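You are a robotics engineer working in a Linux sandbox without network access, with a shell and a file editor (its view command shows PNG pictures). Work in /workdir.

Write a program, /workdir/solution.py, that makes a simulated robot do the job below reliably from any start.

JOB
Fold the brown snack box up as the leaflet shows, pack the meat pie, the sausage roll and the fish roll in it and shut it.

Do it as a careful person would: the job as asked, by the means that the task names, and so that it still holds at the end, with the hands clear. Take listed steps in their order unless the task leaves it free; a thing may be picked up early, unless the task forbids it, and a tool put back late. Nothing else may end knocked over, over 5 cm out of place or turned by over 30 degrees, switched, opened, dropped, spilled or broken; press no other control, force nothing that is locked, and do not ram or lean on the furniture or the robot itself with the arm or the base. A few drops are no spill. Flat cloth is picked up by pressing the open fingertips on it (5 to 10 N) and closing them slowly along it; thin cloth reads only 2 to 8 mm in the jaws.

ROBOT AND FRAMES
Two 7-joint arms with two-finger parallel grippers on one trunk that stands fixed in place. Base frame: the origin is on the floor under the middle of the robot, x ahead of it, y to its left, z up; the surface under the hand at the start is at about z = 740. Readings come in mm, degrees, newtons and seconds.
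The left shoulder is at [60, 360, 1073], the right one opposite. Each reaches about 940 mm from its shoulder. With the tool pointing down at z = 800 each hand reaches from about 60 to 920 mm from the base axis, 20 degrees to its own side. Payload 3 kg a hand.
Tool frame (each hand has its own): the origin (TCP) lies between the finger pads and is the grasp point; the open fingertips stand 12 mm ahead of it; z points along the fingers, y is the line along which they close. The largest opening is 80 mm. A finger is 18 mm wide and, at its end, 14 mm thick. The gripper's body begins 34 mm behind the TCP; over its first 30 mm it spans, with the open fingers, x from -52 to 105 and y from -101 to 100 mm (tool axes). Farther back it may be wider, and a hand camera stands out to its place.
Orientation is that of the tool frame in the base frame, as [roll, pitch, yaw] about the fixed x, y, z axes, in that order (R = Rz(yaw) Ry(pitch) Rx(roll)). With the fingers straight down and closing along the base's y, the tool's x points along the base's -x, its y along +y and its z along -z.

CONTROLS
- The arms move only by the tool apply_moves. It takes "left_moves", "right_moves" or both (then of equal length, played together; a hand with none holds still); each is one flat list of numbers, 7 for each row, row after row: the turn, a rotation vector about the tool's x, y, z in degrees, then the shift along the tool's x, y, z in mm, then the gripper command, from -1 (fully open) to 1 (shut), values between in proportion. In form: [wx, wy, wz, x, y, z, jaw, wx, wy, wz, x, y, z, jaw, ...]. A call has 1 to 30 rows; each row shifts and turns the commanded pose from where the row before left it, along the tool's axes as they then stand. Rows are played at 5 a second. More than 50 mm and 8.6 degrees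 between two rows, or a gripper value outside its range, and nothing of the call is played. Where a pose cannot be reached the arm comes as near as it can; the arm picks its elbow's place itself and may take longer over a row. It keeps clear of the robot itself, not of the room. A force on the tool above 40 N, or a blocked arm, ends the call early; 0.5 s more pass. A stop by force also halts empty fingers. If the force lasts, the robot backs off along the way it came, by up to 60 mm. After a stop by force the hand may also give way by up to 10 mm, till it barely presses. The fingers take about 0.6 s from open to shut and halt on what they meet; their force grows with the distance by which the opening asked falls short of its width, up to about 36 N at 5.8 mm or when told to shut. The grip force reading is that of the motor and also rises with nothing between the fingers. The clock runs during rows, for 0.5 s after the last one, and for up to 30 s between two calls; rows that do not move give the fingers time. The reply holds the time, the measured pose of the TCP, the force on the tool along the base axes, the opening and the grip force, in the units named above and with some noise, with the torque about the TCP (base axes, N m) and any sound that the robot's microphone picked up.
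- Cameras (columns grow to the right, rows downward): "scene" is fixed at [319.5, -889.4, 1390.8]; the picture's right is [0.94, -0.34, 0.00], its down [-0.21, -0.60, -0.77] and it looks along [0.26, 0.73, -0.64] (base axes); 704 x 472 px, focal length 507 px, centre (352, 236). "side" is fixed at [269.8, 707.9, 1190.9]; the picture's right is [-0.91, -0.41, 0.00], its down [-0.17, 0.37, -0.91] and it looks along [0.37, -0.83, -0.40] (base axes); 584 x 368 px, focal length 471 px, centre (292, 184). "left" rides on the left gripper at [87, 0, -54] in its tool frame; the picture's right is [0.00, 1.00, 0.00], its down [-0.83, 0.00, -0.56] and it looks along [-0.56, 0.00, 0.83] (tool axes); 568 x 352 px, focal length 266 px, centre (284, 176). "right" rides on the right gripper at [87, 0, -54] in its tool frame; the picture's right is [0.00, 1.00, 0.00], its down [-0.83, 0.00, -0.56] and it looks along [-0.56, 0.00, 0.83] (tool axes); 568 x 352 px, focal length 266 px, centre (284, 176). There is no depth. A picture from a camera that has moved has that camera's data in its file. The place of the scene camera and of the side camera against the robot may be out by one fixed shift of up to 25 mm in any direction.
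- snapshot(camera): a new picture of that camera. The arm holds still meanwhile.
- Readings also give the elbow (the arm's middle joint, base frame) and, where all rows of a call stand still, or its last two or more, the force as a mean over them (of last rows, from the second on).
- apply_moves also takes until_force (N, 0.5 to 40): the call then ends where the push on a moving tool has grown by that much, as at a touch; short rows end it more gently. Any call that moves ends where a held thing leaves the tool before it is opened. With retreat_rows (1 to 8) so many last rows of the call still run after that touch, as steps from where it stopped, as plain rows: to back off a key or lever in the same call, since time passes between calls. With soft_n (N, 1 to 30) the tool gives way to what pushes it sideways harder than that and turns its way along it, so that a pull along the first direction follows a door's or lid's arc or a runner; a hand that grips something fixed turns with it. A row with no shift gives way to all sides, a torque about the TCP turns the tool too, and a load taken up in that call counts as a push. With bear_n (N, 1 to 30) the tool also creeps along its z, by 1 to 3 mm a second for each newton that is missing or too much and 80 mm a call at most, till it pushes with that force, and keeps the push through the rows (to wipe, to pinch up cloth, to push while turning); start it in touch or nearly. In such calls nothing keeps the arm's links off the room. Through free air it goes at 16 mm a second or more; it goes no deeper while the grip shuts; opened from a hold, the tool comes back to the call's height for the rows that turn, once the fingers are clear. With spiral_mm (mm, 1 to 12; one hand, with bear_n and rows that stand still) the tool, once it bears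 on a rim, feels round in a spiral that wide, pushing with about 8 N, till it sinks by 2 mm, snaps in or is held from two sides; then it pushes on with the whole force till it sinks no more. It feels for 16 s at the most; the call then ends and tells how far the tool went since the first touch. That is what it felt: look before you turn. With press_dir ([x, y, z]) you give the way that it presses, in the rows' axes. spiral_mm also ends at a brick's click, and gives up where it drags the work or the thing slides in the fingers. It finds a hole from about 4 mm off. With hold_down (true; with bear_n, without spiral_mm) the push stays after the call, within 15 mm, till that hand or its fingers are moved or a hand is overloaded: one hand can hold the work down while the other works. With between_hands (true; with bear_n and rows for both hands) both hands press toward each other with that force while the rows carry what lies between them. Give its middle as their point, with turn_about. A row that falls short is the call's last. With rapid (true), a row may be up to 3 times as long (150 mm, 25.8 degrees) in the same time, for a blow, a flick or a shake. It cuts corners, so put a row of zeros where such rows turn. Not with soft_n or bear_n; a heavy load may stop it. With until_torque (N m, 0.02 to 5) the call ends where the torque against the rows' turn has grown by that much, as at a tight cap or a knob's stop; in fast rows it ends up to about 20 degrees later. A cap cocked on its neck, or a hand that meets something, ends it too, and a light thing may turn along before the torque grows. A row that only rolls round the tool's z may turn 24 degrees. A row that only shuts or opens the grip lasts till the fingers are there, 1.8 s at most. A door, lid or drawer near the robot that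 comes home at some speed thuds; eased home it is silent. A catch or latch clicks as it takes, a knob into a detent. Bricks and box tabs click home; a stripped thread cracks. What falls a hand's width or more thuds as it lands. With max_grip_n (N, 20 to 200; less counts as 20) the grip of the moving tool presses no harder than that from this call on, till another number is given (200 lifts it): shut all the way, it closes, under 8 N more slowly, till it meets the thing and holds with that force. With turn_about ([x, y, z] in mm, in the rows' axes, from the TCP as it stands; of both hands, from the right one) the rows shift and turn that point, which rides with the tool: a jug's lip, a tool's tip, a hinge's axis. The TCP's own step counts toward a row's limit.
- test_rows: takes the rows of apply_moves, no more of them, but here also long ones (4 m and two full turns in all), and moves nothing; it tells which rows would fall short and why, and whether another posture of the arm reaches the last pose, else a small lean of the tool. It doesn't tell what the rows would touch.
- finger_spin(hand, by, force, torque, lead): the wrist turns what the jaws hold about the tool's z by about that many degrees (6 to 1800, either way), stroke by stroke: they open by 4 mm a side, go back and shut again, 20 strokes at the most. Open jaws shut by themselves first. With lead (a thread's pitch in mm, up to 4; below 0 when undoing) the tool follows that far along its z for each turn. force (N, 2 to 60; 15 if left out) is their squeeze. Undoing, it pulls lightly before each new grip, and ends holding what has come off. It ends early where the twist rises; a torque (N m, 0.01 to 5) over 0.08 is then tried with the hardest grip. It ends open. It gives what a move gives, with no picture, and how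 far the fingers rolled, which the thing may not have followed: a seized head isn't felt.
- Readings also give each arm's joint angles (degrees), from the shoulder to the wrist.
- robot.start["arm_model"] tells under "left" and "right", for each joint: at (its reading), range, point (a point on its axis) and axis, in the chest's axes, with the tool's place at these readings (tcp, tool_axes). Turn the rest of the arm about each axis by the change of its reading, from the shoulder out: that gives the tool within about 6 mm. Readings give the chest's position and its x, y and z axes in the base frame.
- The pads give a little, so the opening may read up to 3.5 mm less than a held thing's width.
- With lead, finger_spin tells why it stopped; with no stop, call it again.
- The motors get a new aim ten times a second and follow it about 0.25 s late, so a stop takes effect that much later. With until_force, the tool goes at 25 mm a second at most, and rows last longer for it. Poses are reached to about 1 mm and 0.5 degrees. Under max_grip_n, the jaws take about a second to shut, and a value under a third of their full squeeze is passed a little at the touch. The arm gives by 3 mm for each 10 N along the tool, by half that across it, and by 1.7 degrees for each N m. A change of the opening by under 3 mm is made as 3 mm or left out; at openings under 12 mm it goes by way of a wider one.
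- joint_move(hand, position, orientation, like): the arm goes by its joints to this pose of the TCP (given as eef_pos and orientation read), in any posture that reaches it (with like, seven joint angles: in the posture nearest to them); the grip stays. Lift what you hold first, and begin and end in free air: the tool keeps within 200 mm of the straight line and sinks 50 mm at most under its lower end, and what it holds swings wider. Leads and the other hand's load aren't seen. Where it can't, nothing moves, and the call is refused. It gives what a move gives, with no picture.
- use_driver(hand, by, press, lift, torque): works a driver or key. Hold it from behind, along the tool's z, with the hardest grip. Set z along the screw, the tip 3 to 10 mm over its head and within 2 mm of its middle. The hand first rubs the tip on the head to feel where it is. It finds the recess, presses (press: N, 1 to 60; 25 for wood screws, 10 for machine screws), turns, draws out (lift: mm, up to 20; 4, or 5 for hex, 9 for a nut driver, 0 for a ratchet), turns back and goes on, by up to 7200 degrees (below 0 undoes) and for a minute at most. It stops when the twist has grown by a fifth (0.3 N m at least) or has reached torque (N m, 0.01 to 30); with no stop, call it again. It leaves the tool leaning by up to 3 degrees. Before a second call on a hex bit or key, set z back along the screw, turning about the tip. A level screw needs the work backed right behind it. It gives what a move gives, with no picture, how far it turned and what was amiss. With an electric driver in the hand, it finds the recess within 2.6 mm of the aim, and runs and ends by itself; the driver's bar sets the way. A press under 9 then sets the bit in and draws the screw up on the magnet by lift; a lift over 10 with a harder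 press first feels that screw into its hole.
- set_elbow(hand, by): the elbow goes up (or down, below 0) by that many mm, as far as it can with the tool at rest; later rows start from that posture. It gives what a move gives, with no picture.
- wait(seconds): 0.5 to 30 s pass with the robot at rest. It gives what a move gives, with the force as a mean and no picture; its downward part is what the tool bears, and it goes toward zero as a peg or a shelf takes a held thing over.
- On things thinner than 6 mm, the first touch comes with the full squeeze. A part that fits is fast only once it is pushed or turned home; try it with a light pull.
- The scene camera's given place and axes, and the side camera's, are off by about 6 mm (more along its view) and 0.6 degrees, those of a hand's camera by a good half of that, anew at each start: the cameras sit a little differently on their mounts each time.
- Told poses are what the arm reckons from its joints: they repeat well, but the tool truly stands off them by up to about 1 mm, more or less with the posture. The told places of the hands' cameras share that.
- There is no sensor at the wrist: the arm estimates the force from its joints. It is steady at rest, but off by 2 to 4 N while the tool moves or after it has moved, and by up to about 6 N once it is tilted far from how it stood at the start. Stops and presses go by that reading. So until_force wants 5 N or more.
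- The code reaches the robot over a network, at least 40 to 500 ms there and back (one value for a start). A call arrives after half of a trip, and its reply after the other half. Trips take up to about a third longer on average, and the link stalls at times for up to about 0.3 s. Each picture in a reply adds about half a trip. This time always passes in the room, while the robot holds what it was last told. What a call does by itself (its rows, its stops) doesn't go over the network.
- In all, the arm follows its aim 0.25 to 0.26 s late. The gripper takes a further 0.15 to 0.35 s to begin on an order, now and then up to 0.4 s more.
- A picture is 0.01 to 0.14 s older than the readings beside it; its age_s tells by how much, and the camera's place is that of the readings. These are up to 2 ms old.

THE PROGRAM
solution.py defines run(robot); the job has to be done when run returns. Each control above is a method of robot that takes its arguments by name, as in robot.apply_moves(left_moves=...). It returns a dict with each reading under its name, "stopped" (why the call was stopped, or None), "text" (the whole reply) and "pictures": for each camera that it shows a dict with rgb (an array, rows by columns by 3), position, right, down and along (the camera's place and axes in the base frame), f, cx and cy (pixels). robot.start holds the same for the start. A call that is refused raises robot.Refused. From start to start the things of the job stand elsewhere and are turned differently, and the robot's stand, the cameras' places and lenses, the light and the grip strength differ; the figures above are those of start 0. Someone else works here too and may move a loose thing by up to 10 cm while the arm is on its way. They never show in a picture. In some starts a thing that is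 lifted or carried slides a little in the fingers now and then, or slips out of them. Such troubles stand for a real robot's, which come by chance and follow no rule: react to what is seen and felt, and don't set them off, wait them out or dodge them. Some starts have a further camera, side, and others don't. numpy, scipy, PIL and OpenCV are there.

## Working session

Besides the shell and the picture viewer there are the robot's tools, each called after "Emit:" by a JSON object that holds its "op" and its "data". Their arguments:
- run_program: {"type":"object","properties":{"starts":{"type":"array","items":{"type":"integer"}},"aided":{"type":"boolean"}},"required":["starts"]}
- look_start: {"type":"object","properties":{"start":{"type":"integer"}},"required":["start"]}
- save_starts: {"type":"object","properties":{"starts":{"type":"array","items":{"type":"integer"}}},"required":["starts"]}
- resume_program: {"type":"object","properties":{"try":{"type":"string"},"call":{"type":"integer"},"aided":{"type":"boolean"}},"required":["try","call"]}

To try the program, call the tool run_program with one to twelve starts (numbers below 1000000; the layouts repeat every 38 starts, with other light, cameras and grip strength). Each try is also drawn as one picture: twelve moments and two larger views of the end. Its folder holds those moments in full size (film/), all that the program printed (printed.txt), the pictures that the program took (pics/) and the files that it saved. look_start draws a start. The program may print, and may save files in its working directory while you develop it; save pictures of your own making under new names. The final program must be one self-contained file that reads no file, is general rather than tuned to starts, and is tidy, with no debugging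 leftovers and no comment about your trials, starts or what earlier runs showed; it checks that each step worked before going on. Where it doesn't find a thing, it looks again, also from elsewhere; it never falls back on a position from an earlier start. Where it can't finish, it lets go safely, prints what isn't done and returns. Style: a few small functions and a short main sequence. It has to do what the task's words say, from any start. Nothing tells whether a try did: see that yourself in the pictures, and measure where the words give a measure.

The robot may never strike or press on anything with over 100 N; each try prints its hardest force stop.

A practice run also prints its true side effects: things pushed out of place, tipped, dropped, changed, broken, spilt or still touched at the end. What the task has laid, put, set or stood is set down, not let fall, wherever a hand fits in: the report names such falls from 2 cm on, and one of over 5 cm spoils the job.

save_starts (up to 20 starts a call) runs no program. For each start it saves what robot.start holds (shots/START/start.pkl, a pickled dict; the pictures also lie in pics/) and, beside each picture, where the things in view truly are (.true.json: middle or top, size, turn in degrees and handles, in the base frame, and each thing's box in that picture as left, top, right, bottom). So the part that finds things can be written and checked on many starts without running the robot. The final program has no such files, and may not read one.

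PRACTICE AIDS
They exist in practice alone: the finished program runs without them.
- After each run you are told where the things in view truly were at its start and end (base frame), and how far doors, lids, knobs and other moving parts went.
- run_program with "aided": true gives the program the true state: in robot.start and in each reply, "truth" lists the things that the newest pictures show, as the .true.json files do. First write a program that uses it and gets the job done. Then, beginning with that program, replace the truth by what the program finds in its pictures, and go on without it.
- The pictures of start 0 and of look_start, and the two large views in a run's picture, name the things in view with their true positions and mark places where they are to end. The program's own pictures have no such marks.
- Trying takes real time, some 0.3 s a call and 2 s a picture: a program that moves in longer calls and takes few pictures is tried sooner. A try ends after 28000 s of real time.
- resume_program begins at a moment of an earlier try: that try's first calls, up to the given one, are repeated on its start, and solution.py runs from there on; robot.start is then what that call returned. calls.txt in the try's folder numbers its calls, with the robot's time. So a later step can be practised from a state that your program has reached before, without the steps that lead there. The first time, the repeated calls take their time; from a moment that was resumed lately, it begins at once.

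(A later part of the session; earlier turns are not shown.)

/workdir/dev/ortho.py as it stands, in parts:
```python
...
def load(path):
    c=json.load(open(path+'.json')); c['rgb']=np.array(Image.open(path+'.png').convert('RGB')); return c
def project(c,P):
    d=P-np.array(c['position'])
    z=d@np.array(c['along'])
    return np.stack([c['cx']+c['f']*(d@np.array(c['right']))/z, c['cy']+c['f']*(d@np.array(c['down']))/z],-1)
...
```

View /workdir/dev/o014.png

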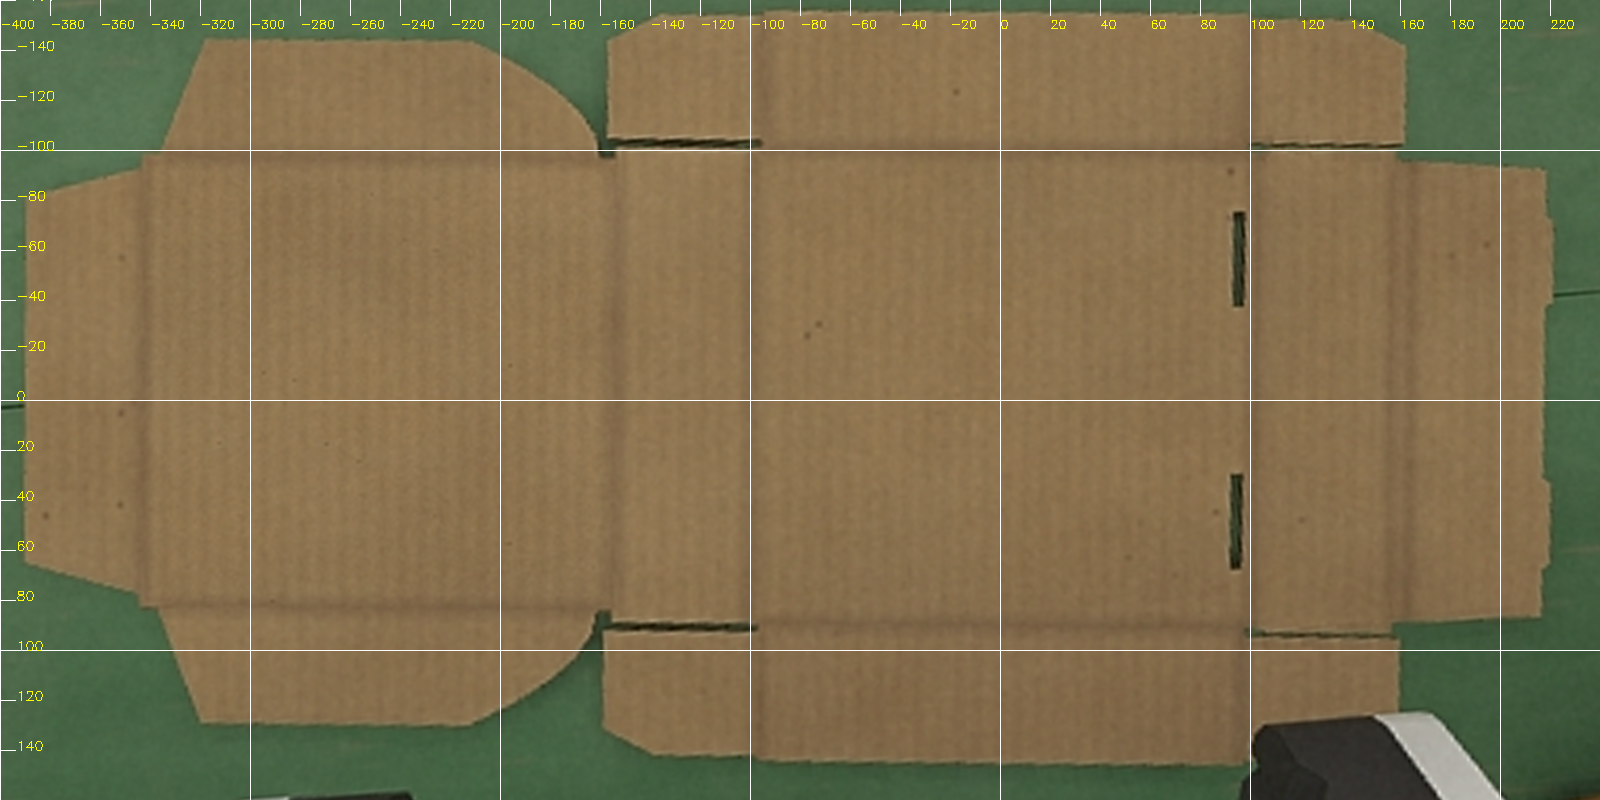

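View /workdir/dev/o016.png

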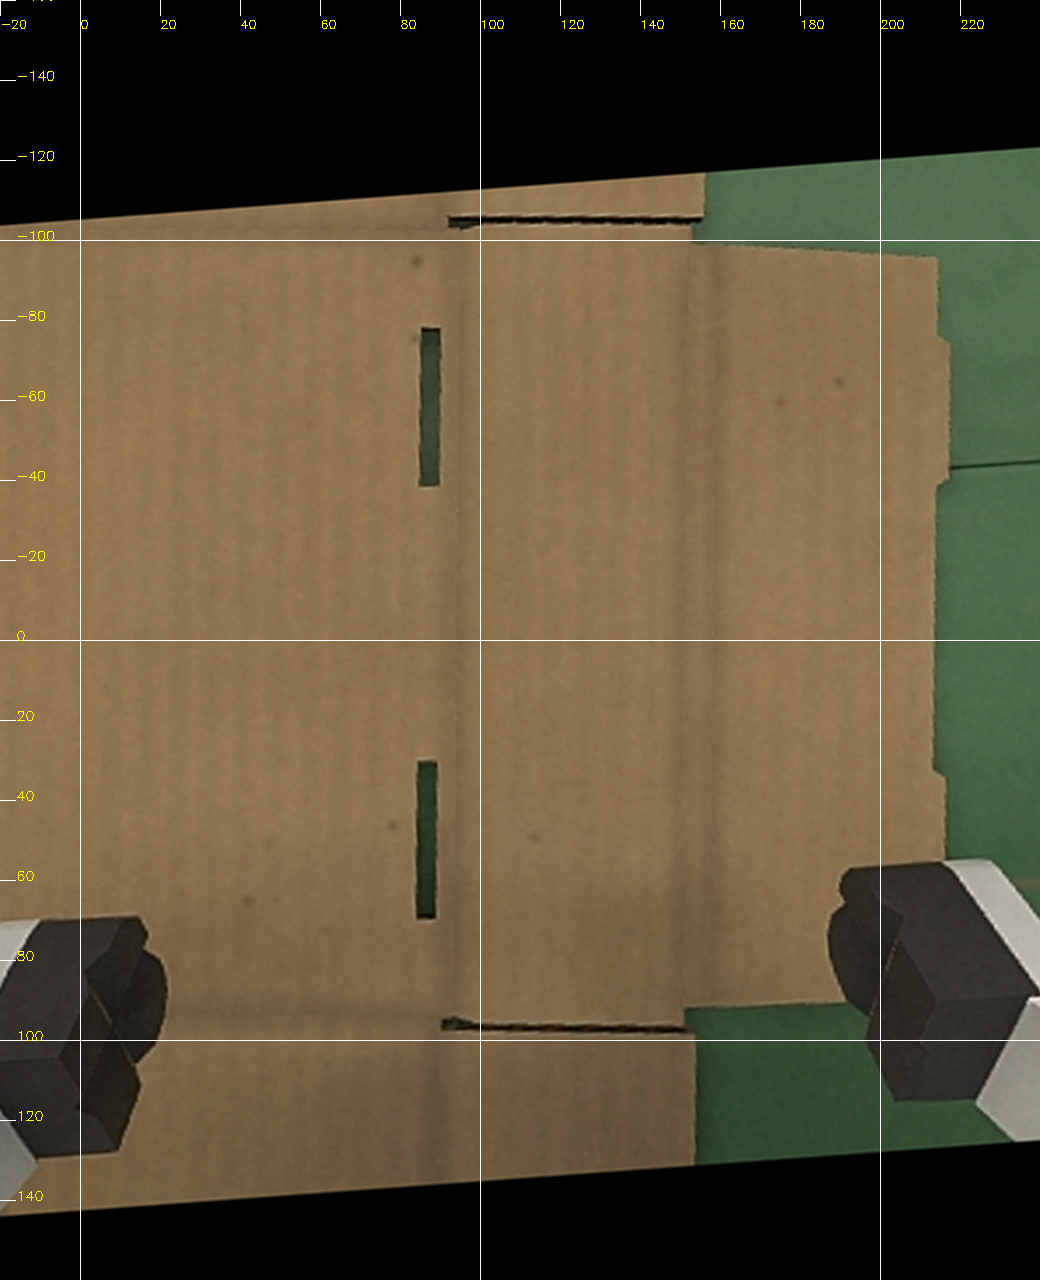

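```bash
cd /workdir && for n in 000 014 016 018 021; do cat runs/003_start0/pics/${n}_right.json; echo; done; grep -E "right_eef|right_ori|target|right hand" runs/003_start0/printed.txt | tail -14; grep -o "'name': '[a-z ]*'" runs/003_start0/printed.txt | sort | uniq -c; cat shots/0/pics/000_right.true.json
```

```text
{"position": [452.1, -303.3, 1084.7], "right": [0.0004, 1.0, -0.0003], "down": [0.828, -0.0001, 0.5607], "along": [0.5607, -0.0005, -0.828], "f": 265.7, "cx": 284.0, "cy": 176.0, "age_s": 0.028}
{"position": [601.4, -250.5, 1099.3], "right": [-0.0046, 1.0, -0.0043], "down": [0.9974, 0.0049, 0.0723], "along": [0.0724, -0.0039, -0.9974], "f": 265.7, "cx": 284.0, "cy": 176.0, "age_s": 0.026}
{"position": [600.9, -79.8, 928.2], "right": [0.0042, 1.0, 0.0017], "down": [0.9976, -0.0043, 0.0692], "along": [0.0692, 0.0014, -0.9976], "f": 265.7, "cx": 284.0, "cy": 176.0, "age_s": 0.042}
{"position": [601.4, -281.8, 928.9], "right": [0.0054, 1.0, 0.004], "down": [0.9975, -0.0057, 0.0705], "along": [0.0705, 0.0036, -0.9975], "f": 265.7, "cx": 284.0, "cy": 176.0, "age_s": 0.025}
{"position": [592.6, -451.2, 929.5], "right": [-0.004, 1.0, -0.0027], "down": [0.9978, 0.0042, 0.0668], "along": [0.0668, -0.0025, -0.9978], "f": 265.7, "cx": 284.0, "cy": 176.0, "age_s": 0.043}
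right_orientation: [-180.0, 20.0, 179.9]
target [ 856.50456603 -390.          911.0426621 ]
right_eef_pos: [648.5, -250.1, 1010.8]
right_orientation: [-179.7, -29.8, -179.9]
target [ 648.34421013 -250.         1009.7346282 ]
right_eef_pos: [647.9, -79.0, 839.4]
right_orientation: [179.9, -30.1, 179.8]
target [648.34421013 -80.         839.7346282 ]
right_eef_pos: [648.2, -280.2, 839.3]
right_orientation: [179.6, -30.0, 179.9]
target [ 648.34421013 -280.          839.7346282 ]
right_eef_pos: [639.9, -449.5, 840.4]
right_orientation: [-179.9, -30.2, -179.7]
target [ 638.34421013 -450.          839.7346282 ]
      5 'name': 'brown snack box back wall'
      5 'name': 'brown snack box front wall'
      1 'name': 'brown snack box inner wall'
      5 'name': 'brown snack box inside'
      5 'name': 'brown snack box left back ear'
      4 'name': 'brown snack box left front ear'
      4 'name': 'brown snack box left lid wing'
      5 'name': 'brown snack box left side'
      2 'name': 'brown snack box lid flap'
      4 'name': 'brown snack box lid'
      5 'name': 'brown snack box right back ear'
      2 'name': 'brown snack box right front ear'
      4 'name': 'brown snack box right lid wing'
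      5 'name': 'brown snack box right side'
      3 'name': 'brown snack box wall top'
      5 'name': 'brown snack box'
      5 'name': 'fish roll'
      6 'name': 'leaflet'
      5 'name': 'meat pie'
      5 'name': 'sausage roll'
{"time_s": 0.0, "things": [{"name": "brown snack box", "centre": [600.0, -181.0, 741.0], "size": [183.0, 193.0, 3.0], "yaw": 175.0, "tilt": 0, "foot_top_z": [740.0, 743.0], "box": [295, 37, 480, 183]}, {"name": "meat pie", "centre": [554.0, 151.0, 753.0], "size": [112.0, 57.0, 26.0], "yaw": 83.0, "tilt": 0, "foot_top_z": [740.0, 766.0]}, {"name": "brown snack box inside", "top": [600.0, -183.0, 743.0], "size": [156.0, 156.0], "yaw": 175.0}, {"name": "sausage roll", "centre": [784.0, 65.0, 753.0], "size": [105.0, 38.0, 27.0], "yaw": 99.0, "tilt": 0, "foot_top_z": [740.0, 767.0], "box": [466, 214, 541, 241]}, {"name": "fish roll", "centre": [585.0, 277.0, 752.0], "size": [115.0, 30.0, 25.0], "yaw": -7.0, "tilt": 0, "foot_top_z": [740.0, 765.0]}, {"name": "brown snack box back wall", "centre": [591.0, -304.0, 741.0], "moves": "turns", "axis": [-1.0, 0.08, 0.0], "pivot": [593.0, -277.0, 741.0], "now": -0.0, "shut_open": [90.0, 0.0], "box": [260, 33, 313, 173]}, {"name": "brown snack box right back ear", "centre": [473.0, -294.0, 741.0], "handles": [[476.0, -317.0, 741.0]], "moves": "turns", "axis": [-1.0, 0.08, 0.0], "pivot": [475.0, -264.0, 741.0], "now": 0.0, "shut_open": [90.0, 0.0], "box": [263, 0, 321, 35]}, {"name": "brown snack box lid", "centre": [581.0, -421.0, 741.0], "moves": "turns", "axis": [-1.0, 0.08, 0.0], "pivot": [589.0, -330.0, 741.0], "now": 0.0, "shut_open": [90.0, 0.0], "box": [98, 20, 265, 168]}, {"name": "brown snack box right lid wing", "centre": [473.0, -416.0, 741.0], "handles": [[456.0, -427.0, 741.0]], "moves": "turns",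 "axis": [0.08, 1.0, 0.0], "pivot": [495.0, -415.0, 741.0], "now": 0.0, "shut_open": [90.0, 0.0], "box": [104, 0, 260, 37]}, {"name": "brown snack box right side", "centre": [483.0, -171.0, 741.0], "moves": "turns", "axis": [0.08, 1.0, 0.0], "pivot": [509.0, -174.0, 741.0], "now": 0.0, "shut_open": [90.0, 0.0], "box": [315, 0, 501, 53]}, {"name": "brown snack box left back ear", "centre": [708.0, -312.0, 741.0], "handles": [[696.0, -334.0, 741.0]], "moves": "turns", "axis": [-1.0, 0.08, 0.0], "pivot": [711.0, -283.0, 741.0], "now": 0.0, "shut_open": [90.0, 0.0], "box": [257, 171, 298, 200]}, {"name": "brown snack box left lid wing", "centre": [689.0, -433.0, 741.0], "handles": [[704.0, -447.0, 741.0]], "moves": "turns", "axis": [-0.08, -1.0, 0.0], "pivot": [668.0, -428.0, 741.0], "now": 0.0, "shut_open": [90.0, 0.0], "box": [140, 159, 256, 190]}, {"name": "brown snack box left side", "centre": [718.0, -190.0, 741.0], "moves": "turns", "axis": [-0.08, -1.0, 0.0], "pivot": [692.0, -188.0, 741.0], "now": 0.0, "shut_open": [90.0, 0.0], "box": [294, 173, 419, 208]}, {"name": "brown snack box lid flap", "centre": [572.0, -534.0, 741.0], "handles": [[571.0, -549.0, 741.0]], "moves": "turns", "axis": [-1.0, 0.08, 0.0], "pivot": [574.0, -512.0, 741.0], "now": 0.0, "shut_open": [90.0, 0.0], "box": [62, 27, 134, 156]}, {"name": "brown snack box front wall", "centre": [610.0, -58.0, 741.0], "moves": "turns", "axis": [1.0, -0.08, 0.0], "pivot": [608.0, -85.0, 741.0], "now": -0.0, "shut_open": [90.0, 0.0], "box": [421, 52, 525, 186]}, {"name": "brown snack box right front ear", "centre": [493.0, -49.0, 741.0], "handles": [[499.0, -27.0, 741.0]], "moves": "turns", "axis": [1.0, -0.08, 0.0], "pivot": [490.0, -79.0, 741.0], "now": -0.0, "shut_open": [90.0, 0.0], "box": [479, 0, 550, 55]}]}
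```

```bash
cd /workdir && grep -E "inner wall|wall top|leaflet" runs/003_start0/printed.txt | head -8; python3 - <<'EOF'
import json,glob,numpy as np,collections
# average the rounded truth over all starts, in the box frame
acc=collections.defaultdict(list)
for s in range(38):
    T={}
    for f in glob.glob(f'/workdir/shots/{s}/pics/*.true.json'):
        for t in json.load(open(f))['things']: T[t['name']]=t
    b=T['brown snack box']; c=np.array(b['centre'][:2])
    ref=[n for n in ('brown snack box lid flap','brown snack box lid') if n in T][0]
    d=c-np.array(T[ref]['centre'][:2]); th=np.arctan2(d[1],d[0])-np.pi/2
    R=np.array([[np.cos(th),np.sin(th)],[-np.sin(th),np.cos(th)]])
    for n,t in T.items():
        if 'pivot' in t:
            acc[n].append(np.r_[R@(np.array(t['pivot'][:2])-c),R@(np.array(t['centre'][:2])-c),R@(np.array(t.get('handles',[t['centre']])[0][:2])-c), t['now'], t['shut_open'],t['pivot'][2]])
np.set_printoptions(precision=1,suppress=True,linewidth=150)
for n,v in sorted(acc.items()): print(f'{n:36s}',len(v),np.mean(v,0),np.std(v,0).max().round(1))
EOF
```

```text
{'name': 'leaflet', 'centre': [994.0, -138.0, 873.0], 'size': [420.0, 193.0, 265.0], 'yaw': -97.0, 'tilt': 0, 'foot_top_z': [740.0, 1005.0]}
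{'name': 'leaflet', 'centre': [994.0, -138.0, 873.0], 'size': [420.0, 193.0, 265.0], 'yaw': -97.0, 'tilt': 0, 'foot_top_z': [740.0, 1005.0]}
{'name': 'leaflet', 'centre': [994.0, -138.0, 873.0], 'size': [420.0, 193.0, 265.0], 'yaw': -97.0, 'tilt': 0, 'foot_top_z': [740.0, 1005.0]}
{'name': 'leaflet', 'centre': [994.0, -138.0, 873.0], 'size': [420.0, 193.0, 265.0], 'yaw': -97.0, 'tilt': 0, 'foot_top_z': [740.0, 1005.0]}
{'name': 'leaflet', 'centre': [994.0, -138.0, 873.0], 'size': [420.0, 193.0, 265.0], 'yaw': -97.0, 'tilt': 0, 'foot_top_z': [740.0, 1005.0]}
{'name': 'brown snack box wall top', 'centre': [613.0, -28.0, 741.0], 'moves': 'turns', 'axis': [1.0, -0.08, 0.0], 'pivot': [612.0, -32.0, 741.0], 'now': -0.0, 'shut_open': [90.0, 0.0]}
{'name': 'brown snack box wall top', 'centre': [613.0, -28.0, 741.0], 'moves': 'turns', 'axis': [1.0, -0.08, 0.0], 'pivot': [612.0, -32.0, 741.0], 'now': -0.0, 'shut_open': [90.0, 0.0]}
{'name': 'brown snack box inner wall', 'centre': [615.0, 1.0, 741.0], 'handles': [[616.0, 19.0, 741.0]], 'moves': 'turns', 'axis': [1.0, -0.08, 0.0], 'pivot': [613.0, -25.0, 741.0], 'now': -0.0, 'shut_open': [90.0, 0.0]}Traceback (most recent call last):
  File "<stdin>", line 9, in <module>
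IndexError: list index out of range
```

View /workdir/runs/003_start0/film.png

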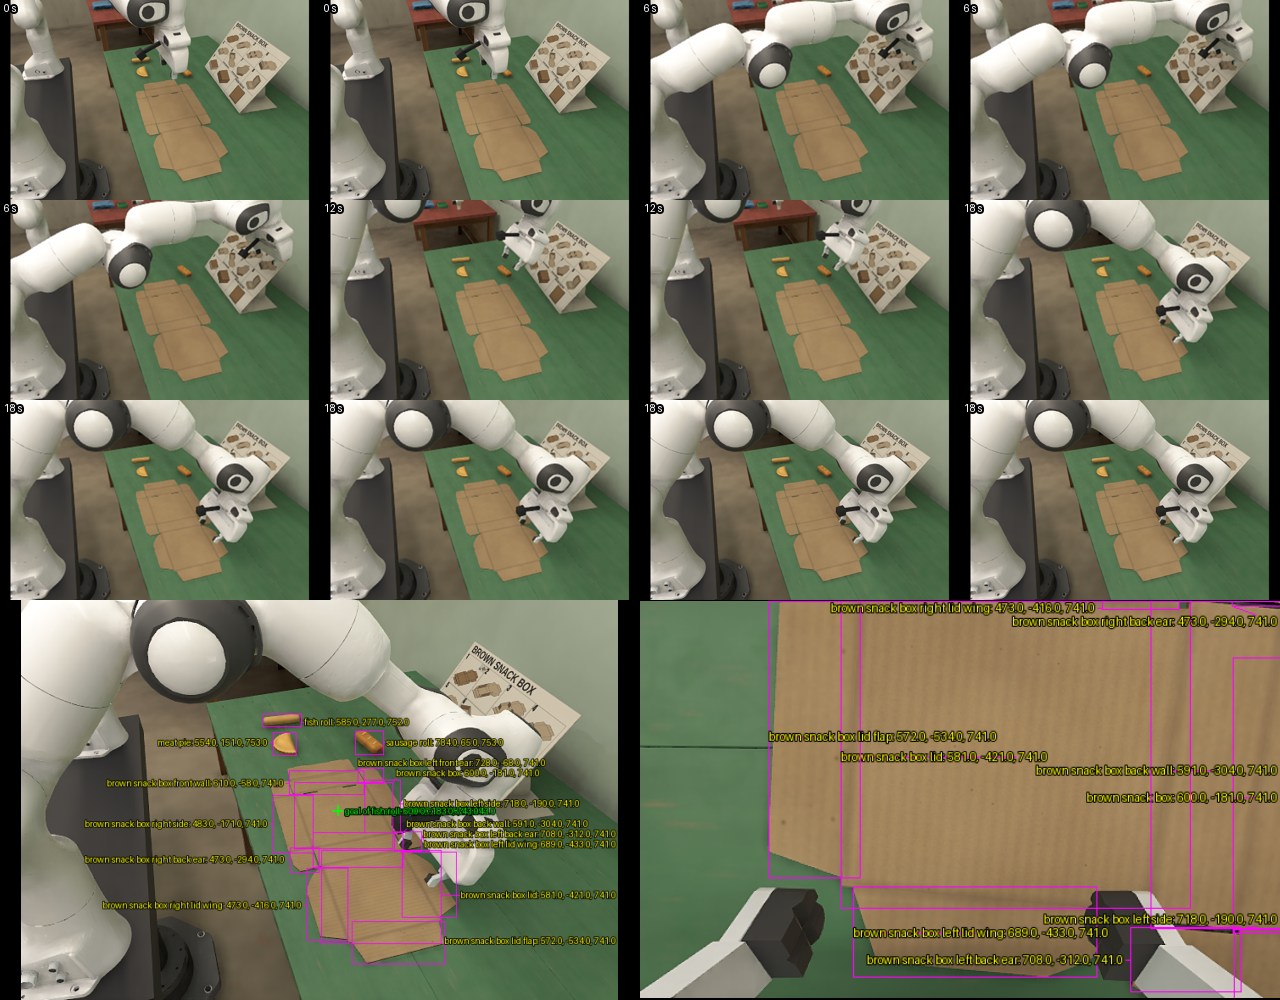

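```bash
cd /workdir && python3 - <<'EOF'
import json,glob,numpy as np,collections
acc=collections.defaultdict(list)
for s in range(38):
    T={}
    for f in glob.glob(f'/workdir/shots/{s}/pics/*.true.json'):
        for t in json.load(open(f))['things']: T[t['name']]=t
    b=T['brown snack box']; c=np.array(b['centre'][:2])
    ref=[n for n in ('brown snack box lid flap','brown snack box lid') if n in T]
    if not ref: continue
    d=c-np.array(T[ref[0]]['centre'][:2]); th=np.arctan2(d[1],d[0])-np.pi/2
    R=np.array([[np.cos(th),np.sin(th)],[-np.sin(th),np.cos(th)]])
    for n,t in T.items():
        if 'pivot' in t:
            acc[n].append(np.r_[R@(np.array(t['pivot'][:2])-c),R@(np.array(t['centre'][:2])-c),R@(np.array(t.get('handles',[t['centre']])[0][:2])-c), t['now'], t['shut_open'],t['pivot'][2]])
np.set_printoptions(precision=1,suppress=True,linewidth=150)
for n,v in sorted(acc.items()): print(f'{n:36s}',len(v),np.mean(v,0),np.std(v,0).max().round(1))
EOF
cat > dev/lib0.py <<'EOF'
import numpy as np, pickle, time
from scipy.spatial.transform import Rotation as Rot
np.set_printoptions(precision=1, suppress=True, linewidth=170)
DOWN = np.diag([-1., 1, -1])
CAM = np.array([87., 0, -54])
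def rot(axis, deg):
    a = np.eye(3)['xyz'.index(axis)] if isinstance(axis, str) else np.array(axis, float)/np.linalg.norm(axis)
    return Rot.from_rotvec(a*np.radians(deg)).as_matrix()
def jaw(mm): return float(np.clip(1-mm/40, -1, 1))
class Bot:
    def __init__(s, robot):
        s.robot = robot; s.r = robot.start
        s.open = {h: (0 if s.r[h+'_opening']<6 else round(s.r[h+'_opening'])) for h in ('left','right')}
        s.verbose=True
    def pose(s, h):
        return Rot.from_euler('xyz', s.r[h+'_orientation'], degrees=True).as_matrix(), np.array(s.r[h+'_eef_pos'], float)
    def rows(s, h, way, step, turn):
        R0, p0 = s.pose(h); rows = []
        for w_ in way:
            R1, p1 = w_[0], np.array(w_[1], float)
            if len(w_) > 2: s.open[h] = w_[2]
            w = Rot.from_matrix(R0.T @ R1).as_rotvec()
            n = int(max(1, np.ceil(np.linalg.norm(p1-p0)/step), np.ceil(np.degrees(np.linalg.norm(w))/turn)))
            R = R0
            for i in range(n):
                rows.append(list(np.degrees(w/n)) + list(R.T @ (p1-p0)/n) + [jaw(s.open[h])])
                R = R @ Rot.from_rotvec(w/n).as_matrix()
            R0, p0 = R1, p1
        return rows
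    def log(s, h, tgt=None):
        r = s.r
        extra = [l for l in r['text'].split('\n') if not l.startswith(('clock','left_','right_','chest')) and 'joints allow' not in l]
        print(f"[{r['clock']:.1f}] {h[0]} p", np.array(r[h+'_eef_pos']), 'err', None if tgt is None else np.array(r[h+'_eef_pos'])-tgt, 'F', np.array(r[h+'_force']), 'op', r[h+'_opening'], r[h+'_finger_force'], r['stopped'] or '', *extra)
    def go(s, h, way, step=40, turn=8, **kw):
        if isinstance(way, tuple): way = [way]
        rows = s.rows(h, way, step, turn)
        for i in range(0, len(rows), 30):
            s.r = s.robot.apply_moves(**{h+'_moves': [float(v) for r in rows[i:i+30] for v in r]}, **kw)
            if s.r['stopped']: break
        s.log(h, np.array(way[-1][1]))
        return s.r
    def still(s, h, n=3, op=None, **kw):
        if op is not None: s.open[h] = op
        s.r = s.robot.apply_moves(**{h+'_moves': [0,0,0,0,0,0,jaw(s.open[h])]*n}, **kw)
        s.log(h)
    def truth(s, *cams):
        T = {}
        for c in cams or ('scene',):
            for t in s.robot.snapshot(camera=c).get('truth', []): T[t['name'].replace('brown snack box ', '')] = t
        print('   ', {k: t['now'] for k, t in T.items() if 'now' in t and abs(t['now']) > 0}, [T['brown snack box'][k] for k in ('centre','yaw','tilt')] if 'brown snack box' in T else None)
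        return T
EOF
cat > dev/e1.py <<'EOF'
def run(robot):
    b = Bot(robot)
    t0=time.time()
    # right camera looks along +y horizontally at the left hand
    Rr = rot('z', 90) @ rot('y', -56) @ DOWN
    print(Rr @ np.array([-0.56,0,0.83]))
    b.go('left', (DOWN, [560, 200, 950], 40))
    b.go('right', (Rr, np.array([560, -60, 990]) - Rr@CAM))
    for yaw in (0, 90, -90):
        b.go('left', (rot('z', yaw) @ DOWN, [560, 200, 950]))
        robot.snapshot(camera='right')
    b.go('right', (Rr, np.array([560, -30, 1090]) - Rr@CAM))
    robot.snapshot(camera='right')
    b.go('right', (Rr, np.array([560, 30, 950]) - Rr@CAM))
    robot.snapshot(camera='right')
    b.go('left', (rot('z', 90) @ DOWN, [560, 200, 950], 0))
    robot.snapshot(camera='right')
    b.go('right', (DOWN, [560, -300, 1000]))
    b.go('left', (DOWN, [680, 200, 780]))
    b.go('left', (DOWN, [680, 200, 740]), step=4, until_force=6)
    b.still('left'); b.still('left')
    R,p = b.pose('left')
    b.go('left', (R, p+[0,0,-2])); b.still('left'); b.still('left')
    R,p = b.pose('left')
    b.go('left', (R, p+[0,0,-2])); b.still('left'); b.still('left')
    R,p = b.pose('left')
    b.go('left', (R, p+[0,0,0.01])); b.still('left')
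    b.go('left', (DOWN, [680, 200, 780]))
    for i in range(4):
        b.go('left', (DOWN, [680, 200, 780]))
    print(time.time()-t0)
EOF
cat dev/lib0.py dev/e1.py > solution.py
```

```text
brown snack box back wall            37 [  -0.   -96.6    0.  -123.3    0.  -123.3    0.    90.     0.   741. ] 0.4
brown snack box front wall           34 [  0.   96.5   0.1 123.4   0.1 123.4   0.   90.    0.  741. ] 0.6
brown snack box inner wall           19 [  0.  156.3  -0.1 182.6  -0.1 200.6   0.   90.    0.  741. ] 0.6
brown snack box left back ear        37 [ 118.8  -93.2  117.9 -122.6  107.5 -145.3    0.    90.     0.   741. ] 0.5
brown snack box left front ear       13 [118.9  93.4 118.1 122.6 107.6 145.3   0.   90.    0.  741. ] 0.7
brown snack box left lid wing        25 [  87.1 -241.3  108.  -244.7  124.1 -257.2    0.    90.     0.   741. ] 0.5
brown snack box left side            37 [ 91.5   0.1 118.2  -0.1 118.2  -0.1   0.   90.    0.  741. ] 0.4
brown snack box lid                  37 [   0.1 -149.6   -0.  -241.3   -0.  -241.3    0.    90.     0.   741. ] 0.4
brown snack box lid flap             13 [   0.1 -332.6   -0.  -354.6    0.1 -369.5    0.    90.     0.   741. ] 0.5
brown snack box right back ear       37 [-118.7  -93.2 -118.  -122.6 -113.8 -145.3    0.    90.     0.   741. ] 0.4
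brown snack box right front ear      28 [-118.7   93.1 -118.   122.4 -113.8  145.2    0.    90.     0.   741. ] 0.6
brown snack box right lid wing       27 [ -87.1 -241.4 -108.  -244.9 -124.2 -257.3    0.    90.     0.   741. ] 0.4
brown snack box right side           36 [ -91.5   -0.  -118.1   -0.  -118.1   -0.     0.    90.     0.   741. ] 0.5
brown snack box wall top             22 [  0.  149.5  -0.  153.   -0.  153.    0.   90.    0.  741. ] 0.7
```

Emit:
{"op": "run_program", "data": {"starts": [0]}}

```text
start 0: the program ran to its end; ended at 42 s after 32 calls; force stops 1, the hardest at 40 N; side effects: none; picture: runs/004_start0/film.png
truly, at the start (base frame, mm): brown snack box middle [600.0, -181.0, 741.0], turned 175.0 degrees; meat pie middle [554.0, 151.0, 753.0], turned 83.0 degrees; brown snack box inside top [600.0, -183.0, 743.0], turned 175.0 degrees; sausage roll middle [784.0, 65.0, 753.0], turned 99.0 degrees; fish roll middle [585.0, 277.0, 752.0], turned -7.0 degrees; brown snack box back wall middle [591.0, -304.0, 741.0], turned to -0.0 degrees (shut 90.0, open 0.0); brown snack box right back ear middle [473.0, -294.0, 741.0], turned to 0.0 degrees (shut 90.0, open 0.0); brown snack box lid middle [581.0, -421.0, 741.0], turned to 0.0 degrees (shut 90.0, open 0.0); brown snack box right lid wing middle [473.0, -416.0, 741.0], turned to 0.0 degrees (shut 90.0, open 0.0); brown snack box right side middle [483.0, -171.0, 741.0], turned to 0.0 degrees (shut 90.0, open 0.0); brown snack box left back ear middle [708.0, -312.0, 741.0], turned to 0.0 degrees (shut 90.0, open 0.0); brown snack box left lid wing middle [689.0, -433.0, 741.0], turned to 0.0 degrees (shut 90.0, open 0.0); brown snack box left side middle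 [718.0, -190.0, 741.0], turned to 0.0 degrees (shut 90.0, open 0.0); brown snack box lid flap middle [572.0, -534.0, 741.0], turned to 0.0 degrees (shut 90.0, open 0.0); brown snack box front wall middle [610.0, -58.0, 741.0], turned to -0.0 degrees (shut 90.0, open 0.0); brown snack box right front ear middle [493.0, -49.0, 741.0], turned to -0.0 degrees (shut 90.0, open 0.0)
truly, at the end (base frame, mm): brown snack box middle [600.0, -181.0, 741.0], turned 175.0 degrees; meat pie middle [554.0, 151.0, 753.0], turned 83.0 degrees; brown snack box inside top [600.0, -183.0, 743.0], turned 175.0 degrees; sausage roll middle [784.0, 65.0, 753.0], turned 99.0 degrees; fish roll middle [585.0, 277.0, 752.0], turned -7.0 degrees; brown snack box inner wall middle [615.0, 1.0, 741.0], turned to -0.0 degrees (shut 90.0, open 0.0); brown snack box wall top middle [613.0, -28.0, 741.0], turned to -0.0 degrees (shut 90.0, open 0.0); brown snack box back wall middle [591.0, -304.0, 741.0], turned to -0.0 degrees (shut 90.0, open 0.0); brown snack box front wall middle [610.0, -58.0, 741.0], turned to -0.0 degrees (shut 90.0, open 0.0); brown snack box right back ear middle [473.0, -294.0, 741.0], turned to 0.0 degrees (shut 90.0, open 0.0); brown snack box left front ear middle [728.0, -68.0, 741.0], turned to -0.0 degrees (shut 90.0, open 0.0); brown snack box lid middle [581.0, -421.0, 741.0], turned to 0.0 degrees (shut 90.0, open 0.0); brown snack box right lid wing middle [473.0, -416.0, 741.0], turned to 0.0 degrees (shut 90.0, open 0.0); brown snack box left back ear middle [708.0, -312.0, 741.0], turned to 0.0 degrees (shut 90.0, open 0.0); brown snack box right side middle [483.0, -171.0, 741.0], turned to 0.0 degrees (shut 90.0, open 0.0); brown snack box right front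 ear middle [493.0, -49.0, 741.0], turned to -0.0 degrees (shut 90.0, open 0.0)
truly, parts that move: brown snack box back wall turns from 90 (shut) to 0 (open) degrees: -0 at the start, -0 to -0 on the way, -0 at the end; brown snack box right back ear turns from 90 (shut) to 0 (open) degrees: 0 at the start, 0 to 0 on the way, 0 at the end; brown snack box lid turns from 90 (shut) to 0 (open) degrees: 0 at the start, 0 to 0 on the way, 0 at the end; brown snack box right lid wing turns from 90 (shut) to 0 (open) degrees: 0 at the start, 0 to 0 on the way, 0 at the end; brown snack box right side turns from 90 (shut) to 0 (open) degrees: 0 at the start, 0 to 0 on the way, 0 at the end; brown snack box left back ear turns from 90 (shut) to 0 (open) degrees: 0 at the start, 0 to 0 on the way, 0 at the end; brown snack box left lid wing turns from 90 (shut) to 0 (open) degrees: 0 at the start, 0 to 0 on the way, 0 at the end; brown snack box left side turns from 90 (shut) to 0 (open) degrees: 0 at the start, 0 to 0 on the way, 0 at the end
 arm can: row 1 (row 1: the arm would meet the other arm; short by 35.0 mm and 0.0 degrees)
[18.2] l p [559.9 199.1 950.3] err [-0.1 -0.9  0.3] F [ 0.5  1.9 -0.3] op 0.0 28.4 
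[21.7] r p [ 559.7 -300.8  999.2] err [-0.3 -0.8 -0.8] F [1.2 0.5 1.5] op 79.9 0.1 
[24.7] l p [680.1 199.8 779.7] err [ 0.1 -0.2 -0.3] F [ 1.8 -1.8  0.9] op 0.0 28.1 
[27.0] l p [680.8 199.4 752. ] err [ 0.8 -0.6 12. ] F [ 1.1 -0.8  0.5] op 0.0 28.3 stopped in row 9 (left hand): the force on the tool passed its limit at 40 N (the readings are from after the stop); the commanded pose is now the measured one stops so far: 1, the hardest at 40 N stopped in row 9 (left hand): the force on the tool passed its limit at 40 N (the readings are from after the stop); the commanded pose is now the measured one
[28.2] l p [680.8 199.4 752. ] err None F [ 1.1 -0.7 -0.3] op 0.0 0.1  stops so far: 1, the hardest at 40 N
[29.4] l p [680.8 199.4 752. ] err None F [ 1.2 -0.7 -0.3] op 0.0 0.0  stops so far: 1, the hardest at 40 N
[30.3] l p [680.8 199.4 752. ] err [0. 0. 2.] F [-0.3 -0.6  3.8] op 0.0 0.3  stops so far: 1, the hardest at 40 N
[31.5] l p [680.8 199.4 752. ] err None F [-0.2 -0.6  3.8] op 0.0 0.0  stops so far: 1, the hardest at 40 N
[32.7] l p [680.8 199.4 752. ] err None F [-0.3 -0.7  3.8] op 0.0 0.2  stops so far: 1, the hardest at 40 N
[33.5] l p [680.8 199.4 752. ] err [0. 0. 2.] F [-1.7 -0.3  7.9] op 0.0 0.7  stops so far: 1, the hardest at 40 N
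[34.7] l p [680.8 199.4 752. ] err None F [-1.8 -0.3  8.1] op 0.0 0.1  stops so far: 1, the hardest at 40 N
[35.9] l p [680.8 199.4 752. ] err None F [-1.8 -0.4  8.1] op 0.0 0.1  stops so far: 1, the hardest at 40 N
[36.7] l p [680.8 199.4 752. ] err [ 0.  0. -0.] F [-1.8 -0.4  8.2] op 0.0 0.6  stops so far: 1, the hardest at 40 N
[38.0] l p [680.8 199.4 752. ] err None F [-1.8 -0.4  8.1] op 0.0 0.5  stops so far: 1, the hardest at 40 N
[38.8] l p [680.4 200.4 775.7] err [ 0.4  0.4 -4.3] F [-0.4 -1.4 -1.6] op 0.0 0.1  stops so far: 1, the hardest at 40 N
[39.6] l p [680.  199.3 779.9] err [ 0.  -0.7 -0.1] F [ 0.9 -1.  -1.5] op 0.0 0.0  stops so far: 1, the hardest at 40 N
[40.4] l p [679.4 200.  780.1] err [-0.6  0.   0.1] F [ 1.3 -0.6 -1.1] op 0.0 0.0  stops so far: 1, the hardest at 40 N
[41.2] l p [680.5 200.6 780.7] err [0.5 0.6 0.7] F [ 0.  -0.4 -1.4] op 0.0 0.1  stops so far: 1, the hardest at 40 N
[42.0] l p [680.1 199.5 779.3] err [ 0.1 -0.5 -0.7] F [ 1.9  0.  -1.6] op 0.0 0.1  stops so far: 1, the hardest at 40 N
49.31867837905884
```

```bash
cd /workdir && head -14 runs/004_start0/printed.txt; ls runs/004_start0/pics; python3 - <<'EOF'
from PIL import Image
import glob
fs=sorted(glob.glob('/workdir/runs/004_start0/pics/*_right.png'))[1:]
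W=Image.new('RGB',(568*3,352*2))
for i,f in enumerate(fs[:6]): W.paste(Image.open(f).rotate(180),((i%3)*568,(i//3)*352))
W.save('/workdir/dev/t.png')
EOF
```

```text
[0. 1. 0.]
[1.5] l p [560.2 199.4 950.1] err [ 0.2 -0.6  0.1] F [ 1.6 -0.7 -0.7] op 39.9 0.1 
[4.8] r p [ 559.9   33.7 1032.1] err [-0.1  0.3  0.2] F [ 0.6 -0.4 -1.4] op 79.9 0.2 
[5.6] l p [559.7 199.8 949.5] err [-0.3 -0.2 -0.5] F [ 1.2 -0.4 -1.3] op 39.9 0.0 
[8.8] l p [560.  200.5 949.9] err [ 0.   0.5 -0.1] F [ 0.6 -1.   0.7] op 39.9 0.0 
[12.8] l p [559.9 202.4 949.9] err [-0.1  2.4 -0.1] F [ 1.  -0.1 -1.4] op 39.9 0.1  left hand out of reach, approached as far as the arm can: row 8 (row 8: joint 2, 7 at its end (1 is at the shoulder); short by 1.0 mm and 3.0 degrees)
[14.0] r p [ 559.1   45.3 1070.3] err [ -0.9 -18.1 -61.6] F [ 0.8 -1.2 -2.3] op 79.9 0.1  right hand out of reach, approached as far as the arm can: row 2 (row 2: the arm would meet the other arm; short by 31.0 mm and 0.0 degrees)
[15.0] r p [ 559.8   46.3 1068.3] err [ -0.2 -77.1  76.4] F [ 0.1 -0.9 -1.1] op 79.9 0.0  right hand out of reach, approached as far as the arm can: row 1 (row 1: the arm would meet the other arm; short by 35.0 mm and 0.0 degrees)
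[18.2] l p [559.9 199.1 950.3] err [-0.1 -0.9  0.3] F [ 0.5  1.9 -0.3] op 0.0 28.4 
[21.7] r p [ 559.7 -300.8  999.2] err [-0.3 -0.8 -0.8] F [1.2 0.5 1.5] op 79.9 0.1 
[24.7] l p [680.1 199.8 779.7] err [ 0.1 -0.2 -0.3] F [ 1.8 -1.8  0.9] op 0.0 28.1 
[27.0] l p [680.8 199.4 752. ] err [ 0.8 -0.6 12. ] F [ 1.1 -0.8  0.5] op 0.0 28.3 stopped in row 9 (left hand): the force on the tool passed its limit at 40 N (the readings are from after the stop); the commanded pose is now the measured one stops so far: 1, the hardest at 40 N stopped in row 9 (left hand): the force on the tool passed its limit at 40 N (the readings are from after the stop); the commanded pose is now the measured one
[28.2] l p [680.8 199.4 752. ] err None F [ 1.1 -0.7 -0.3] op 0.0 0.1  stops so far: 1, the hardest at 40 N
[29.4] l p [680.8 199.4 752. ] err None F [ 1.2 -0.7 -0.3] op 0.0 0.0  stops so far: 1, the hardest at 40 N
000_left.json
000_left.png
000_right.json
000_right.png
000_scene.json
000_scene.png
000_side.json
000_side.png
005_right.json
005_right.png
007_right.json
007_right.png
010_right.json
010_right.png
012_right.json
012_right.png
014_right.json
014_right.png
017_right.json
017_right.png
```

View /workdir/dev/t.png

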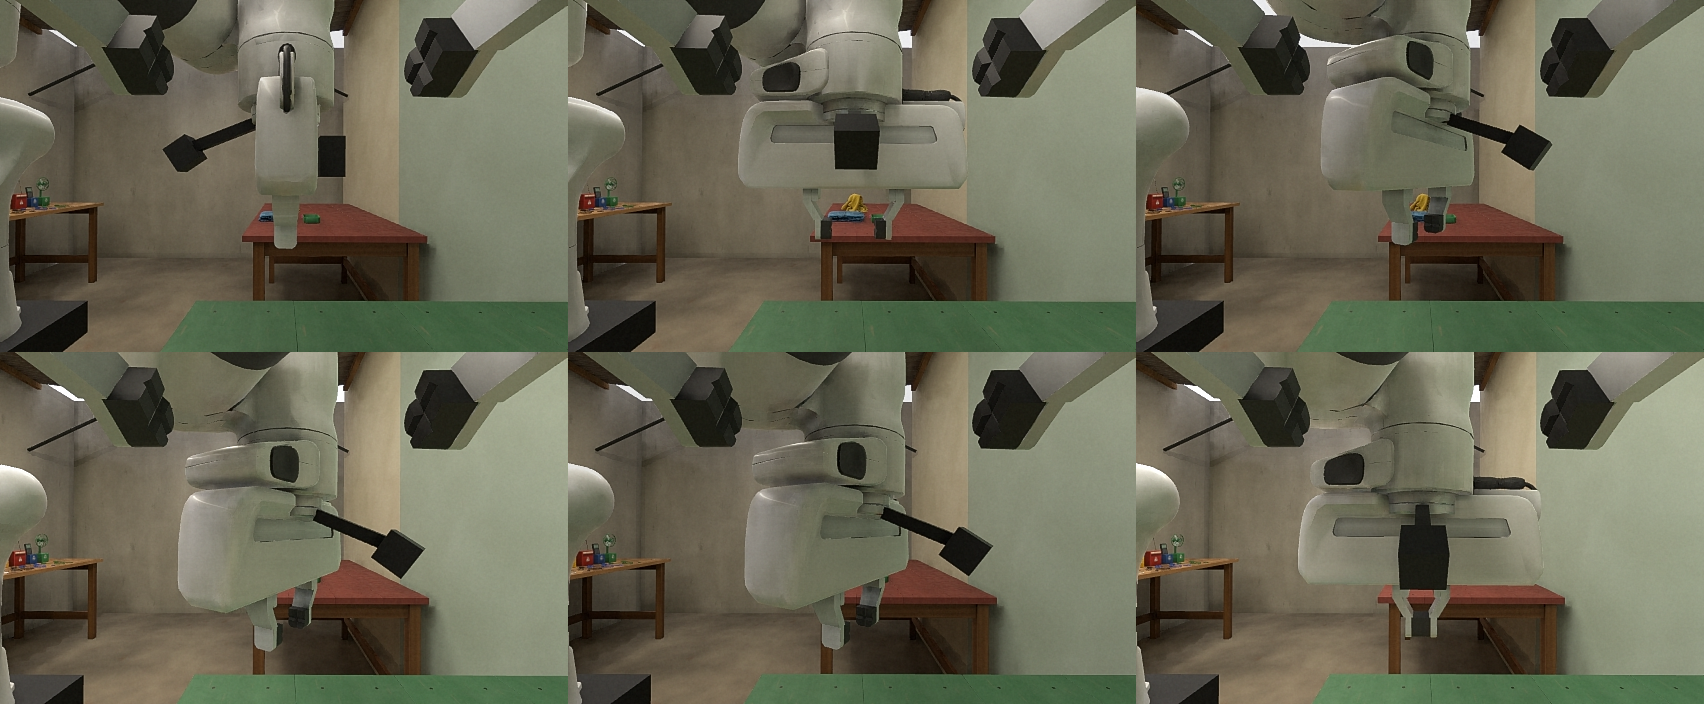

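```bash
cd /workdir && cat > dev/handprof.py <<'EOF'
import sys; sys.path.insert(0,'dev')
from ortho import *
def view(n,tcp,res=0.3):
    c=load(f'runs/004_start0/pics/{n}_right')
    c['position']=np.array(c['position'])+14*np.array(c['along'])
    Z,X=np.meshgrid(np.arange(200,-30,-res),np.arange(-125,125,res),indexing='ij')
    P=np.stack([tcp[0]+X,np.full_like(X,tcp[1]),tcp[2]+Z],-1)
    uv=project(c,P).astype(np.float32)-0.5
    im=cv2.remap(c['rgb'],uv[...,0],uv[...,1],cv2.INTER_CUBIC).copy()
    for z in range(-20,200,20):
        r=int((200-z)/res); cv2.line(im,(0,r),(im.shape[1],r),(255,255,0),1); cv2.putText(im,str(z),(2,r-2),0,0.45,(255,0,0))
    for x in range(-120,125,20):
        r=int((x+125)/res); cv2.line(im,(r,0),(r,im.shape[0]),(255,255,0),1); cv2.putText(im,str(x),(r+1,14),0,0.4,(255,0,0))
    return im
Image.fromarray(np.hstack([view('005',(559.7,199.8,949.5)),view('007',(560,200.5,949.9))])).save('dev/t.png')
EOF
python3 dev/handprof.py
```

```text
(no output)
```

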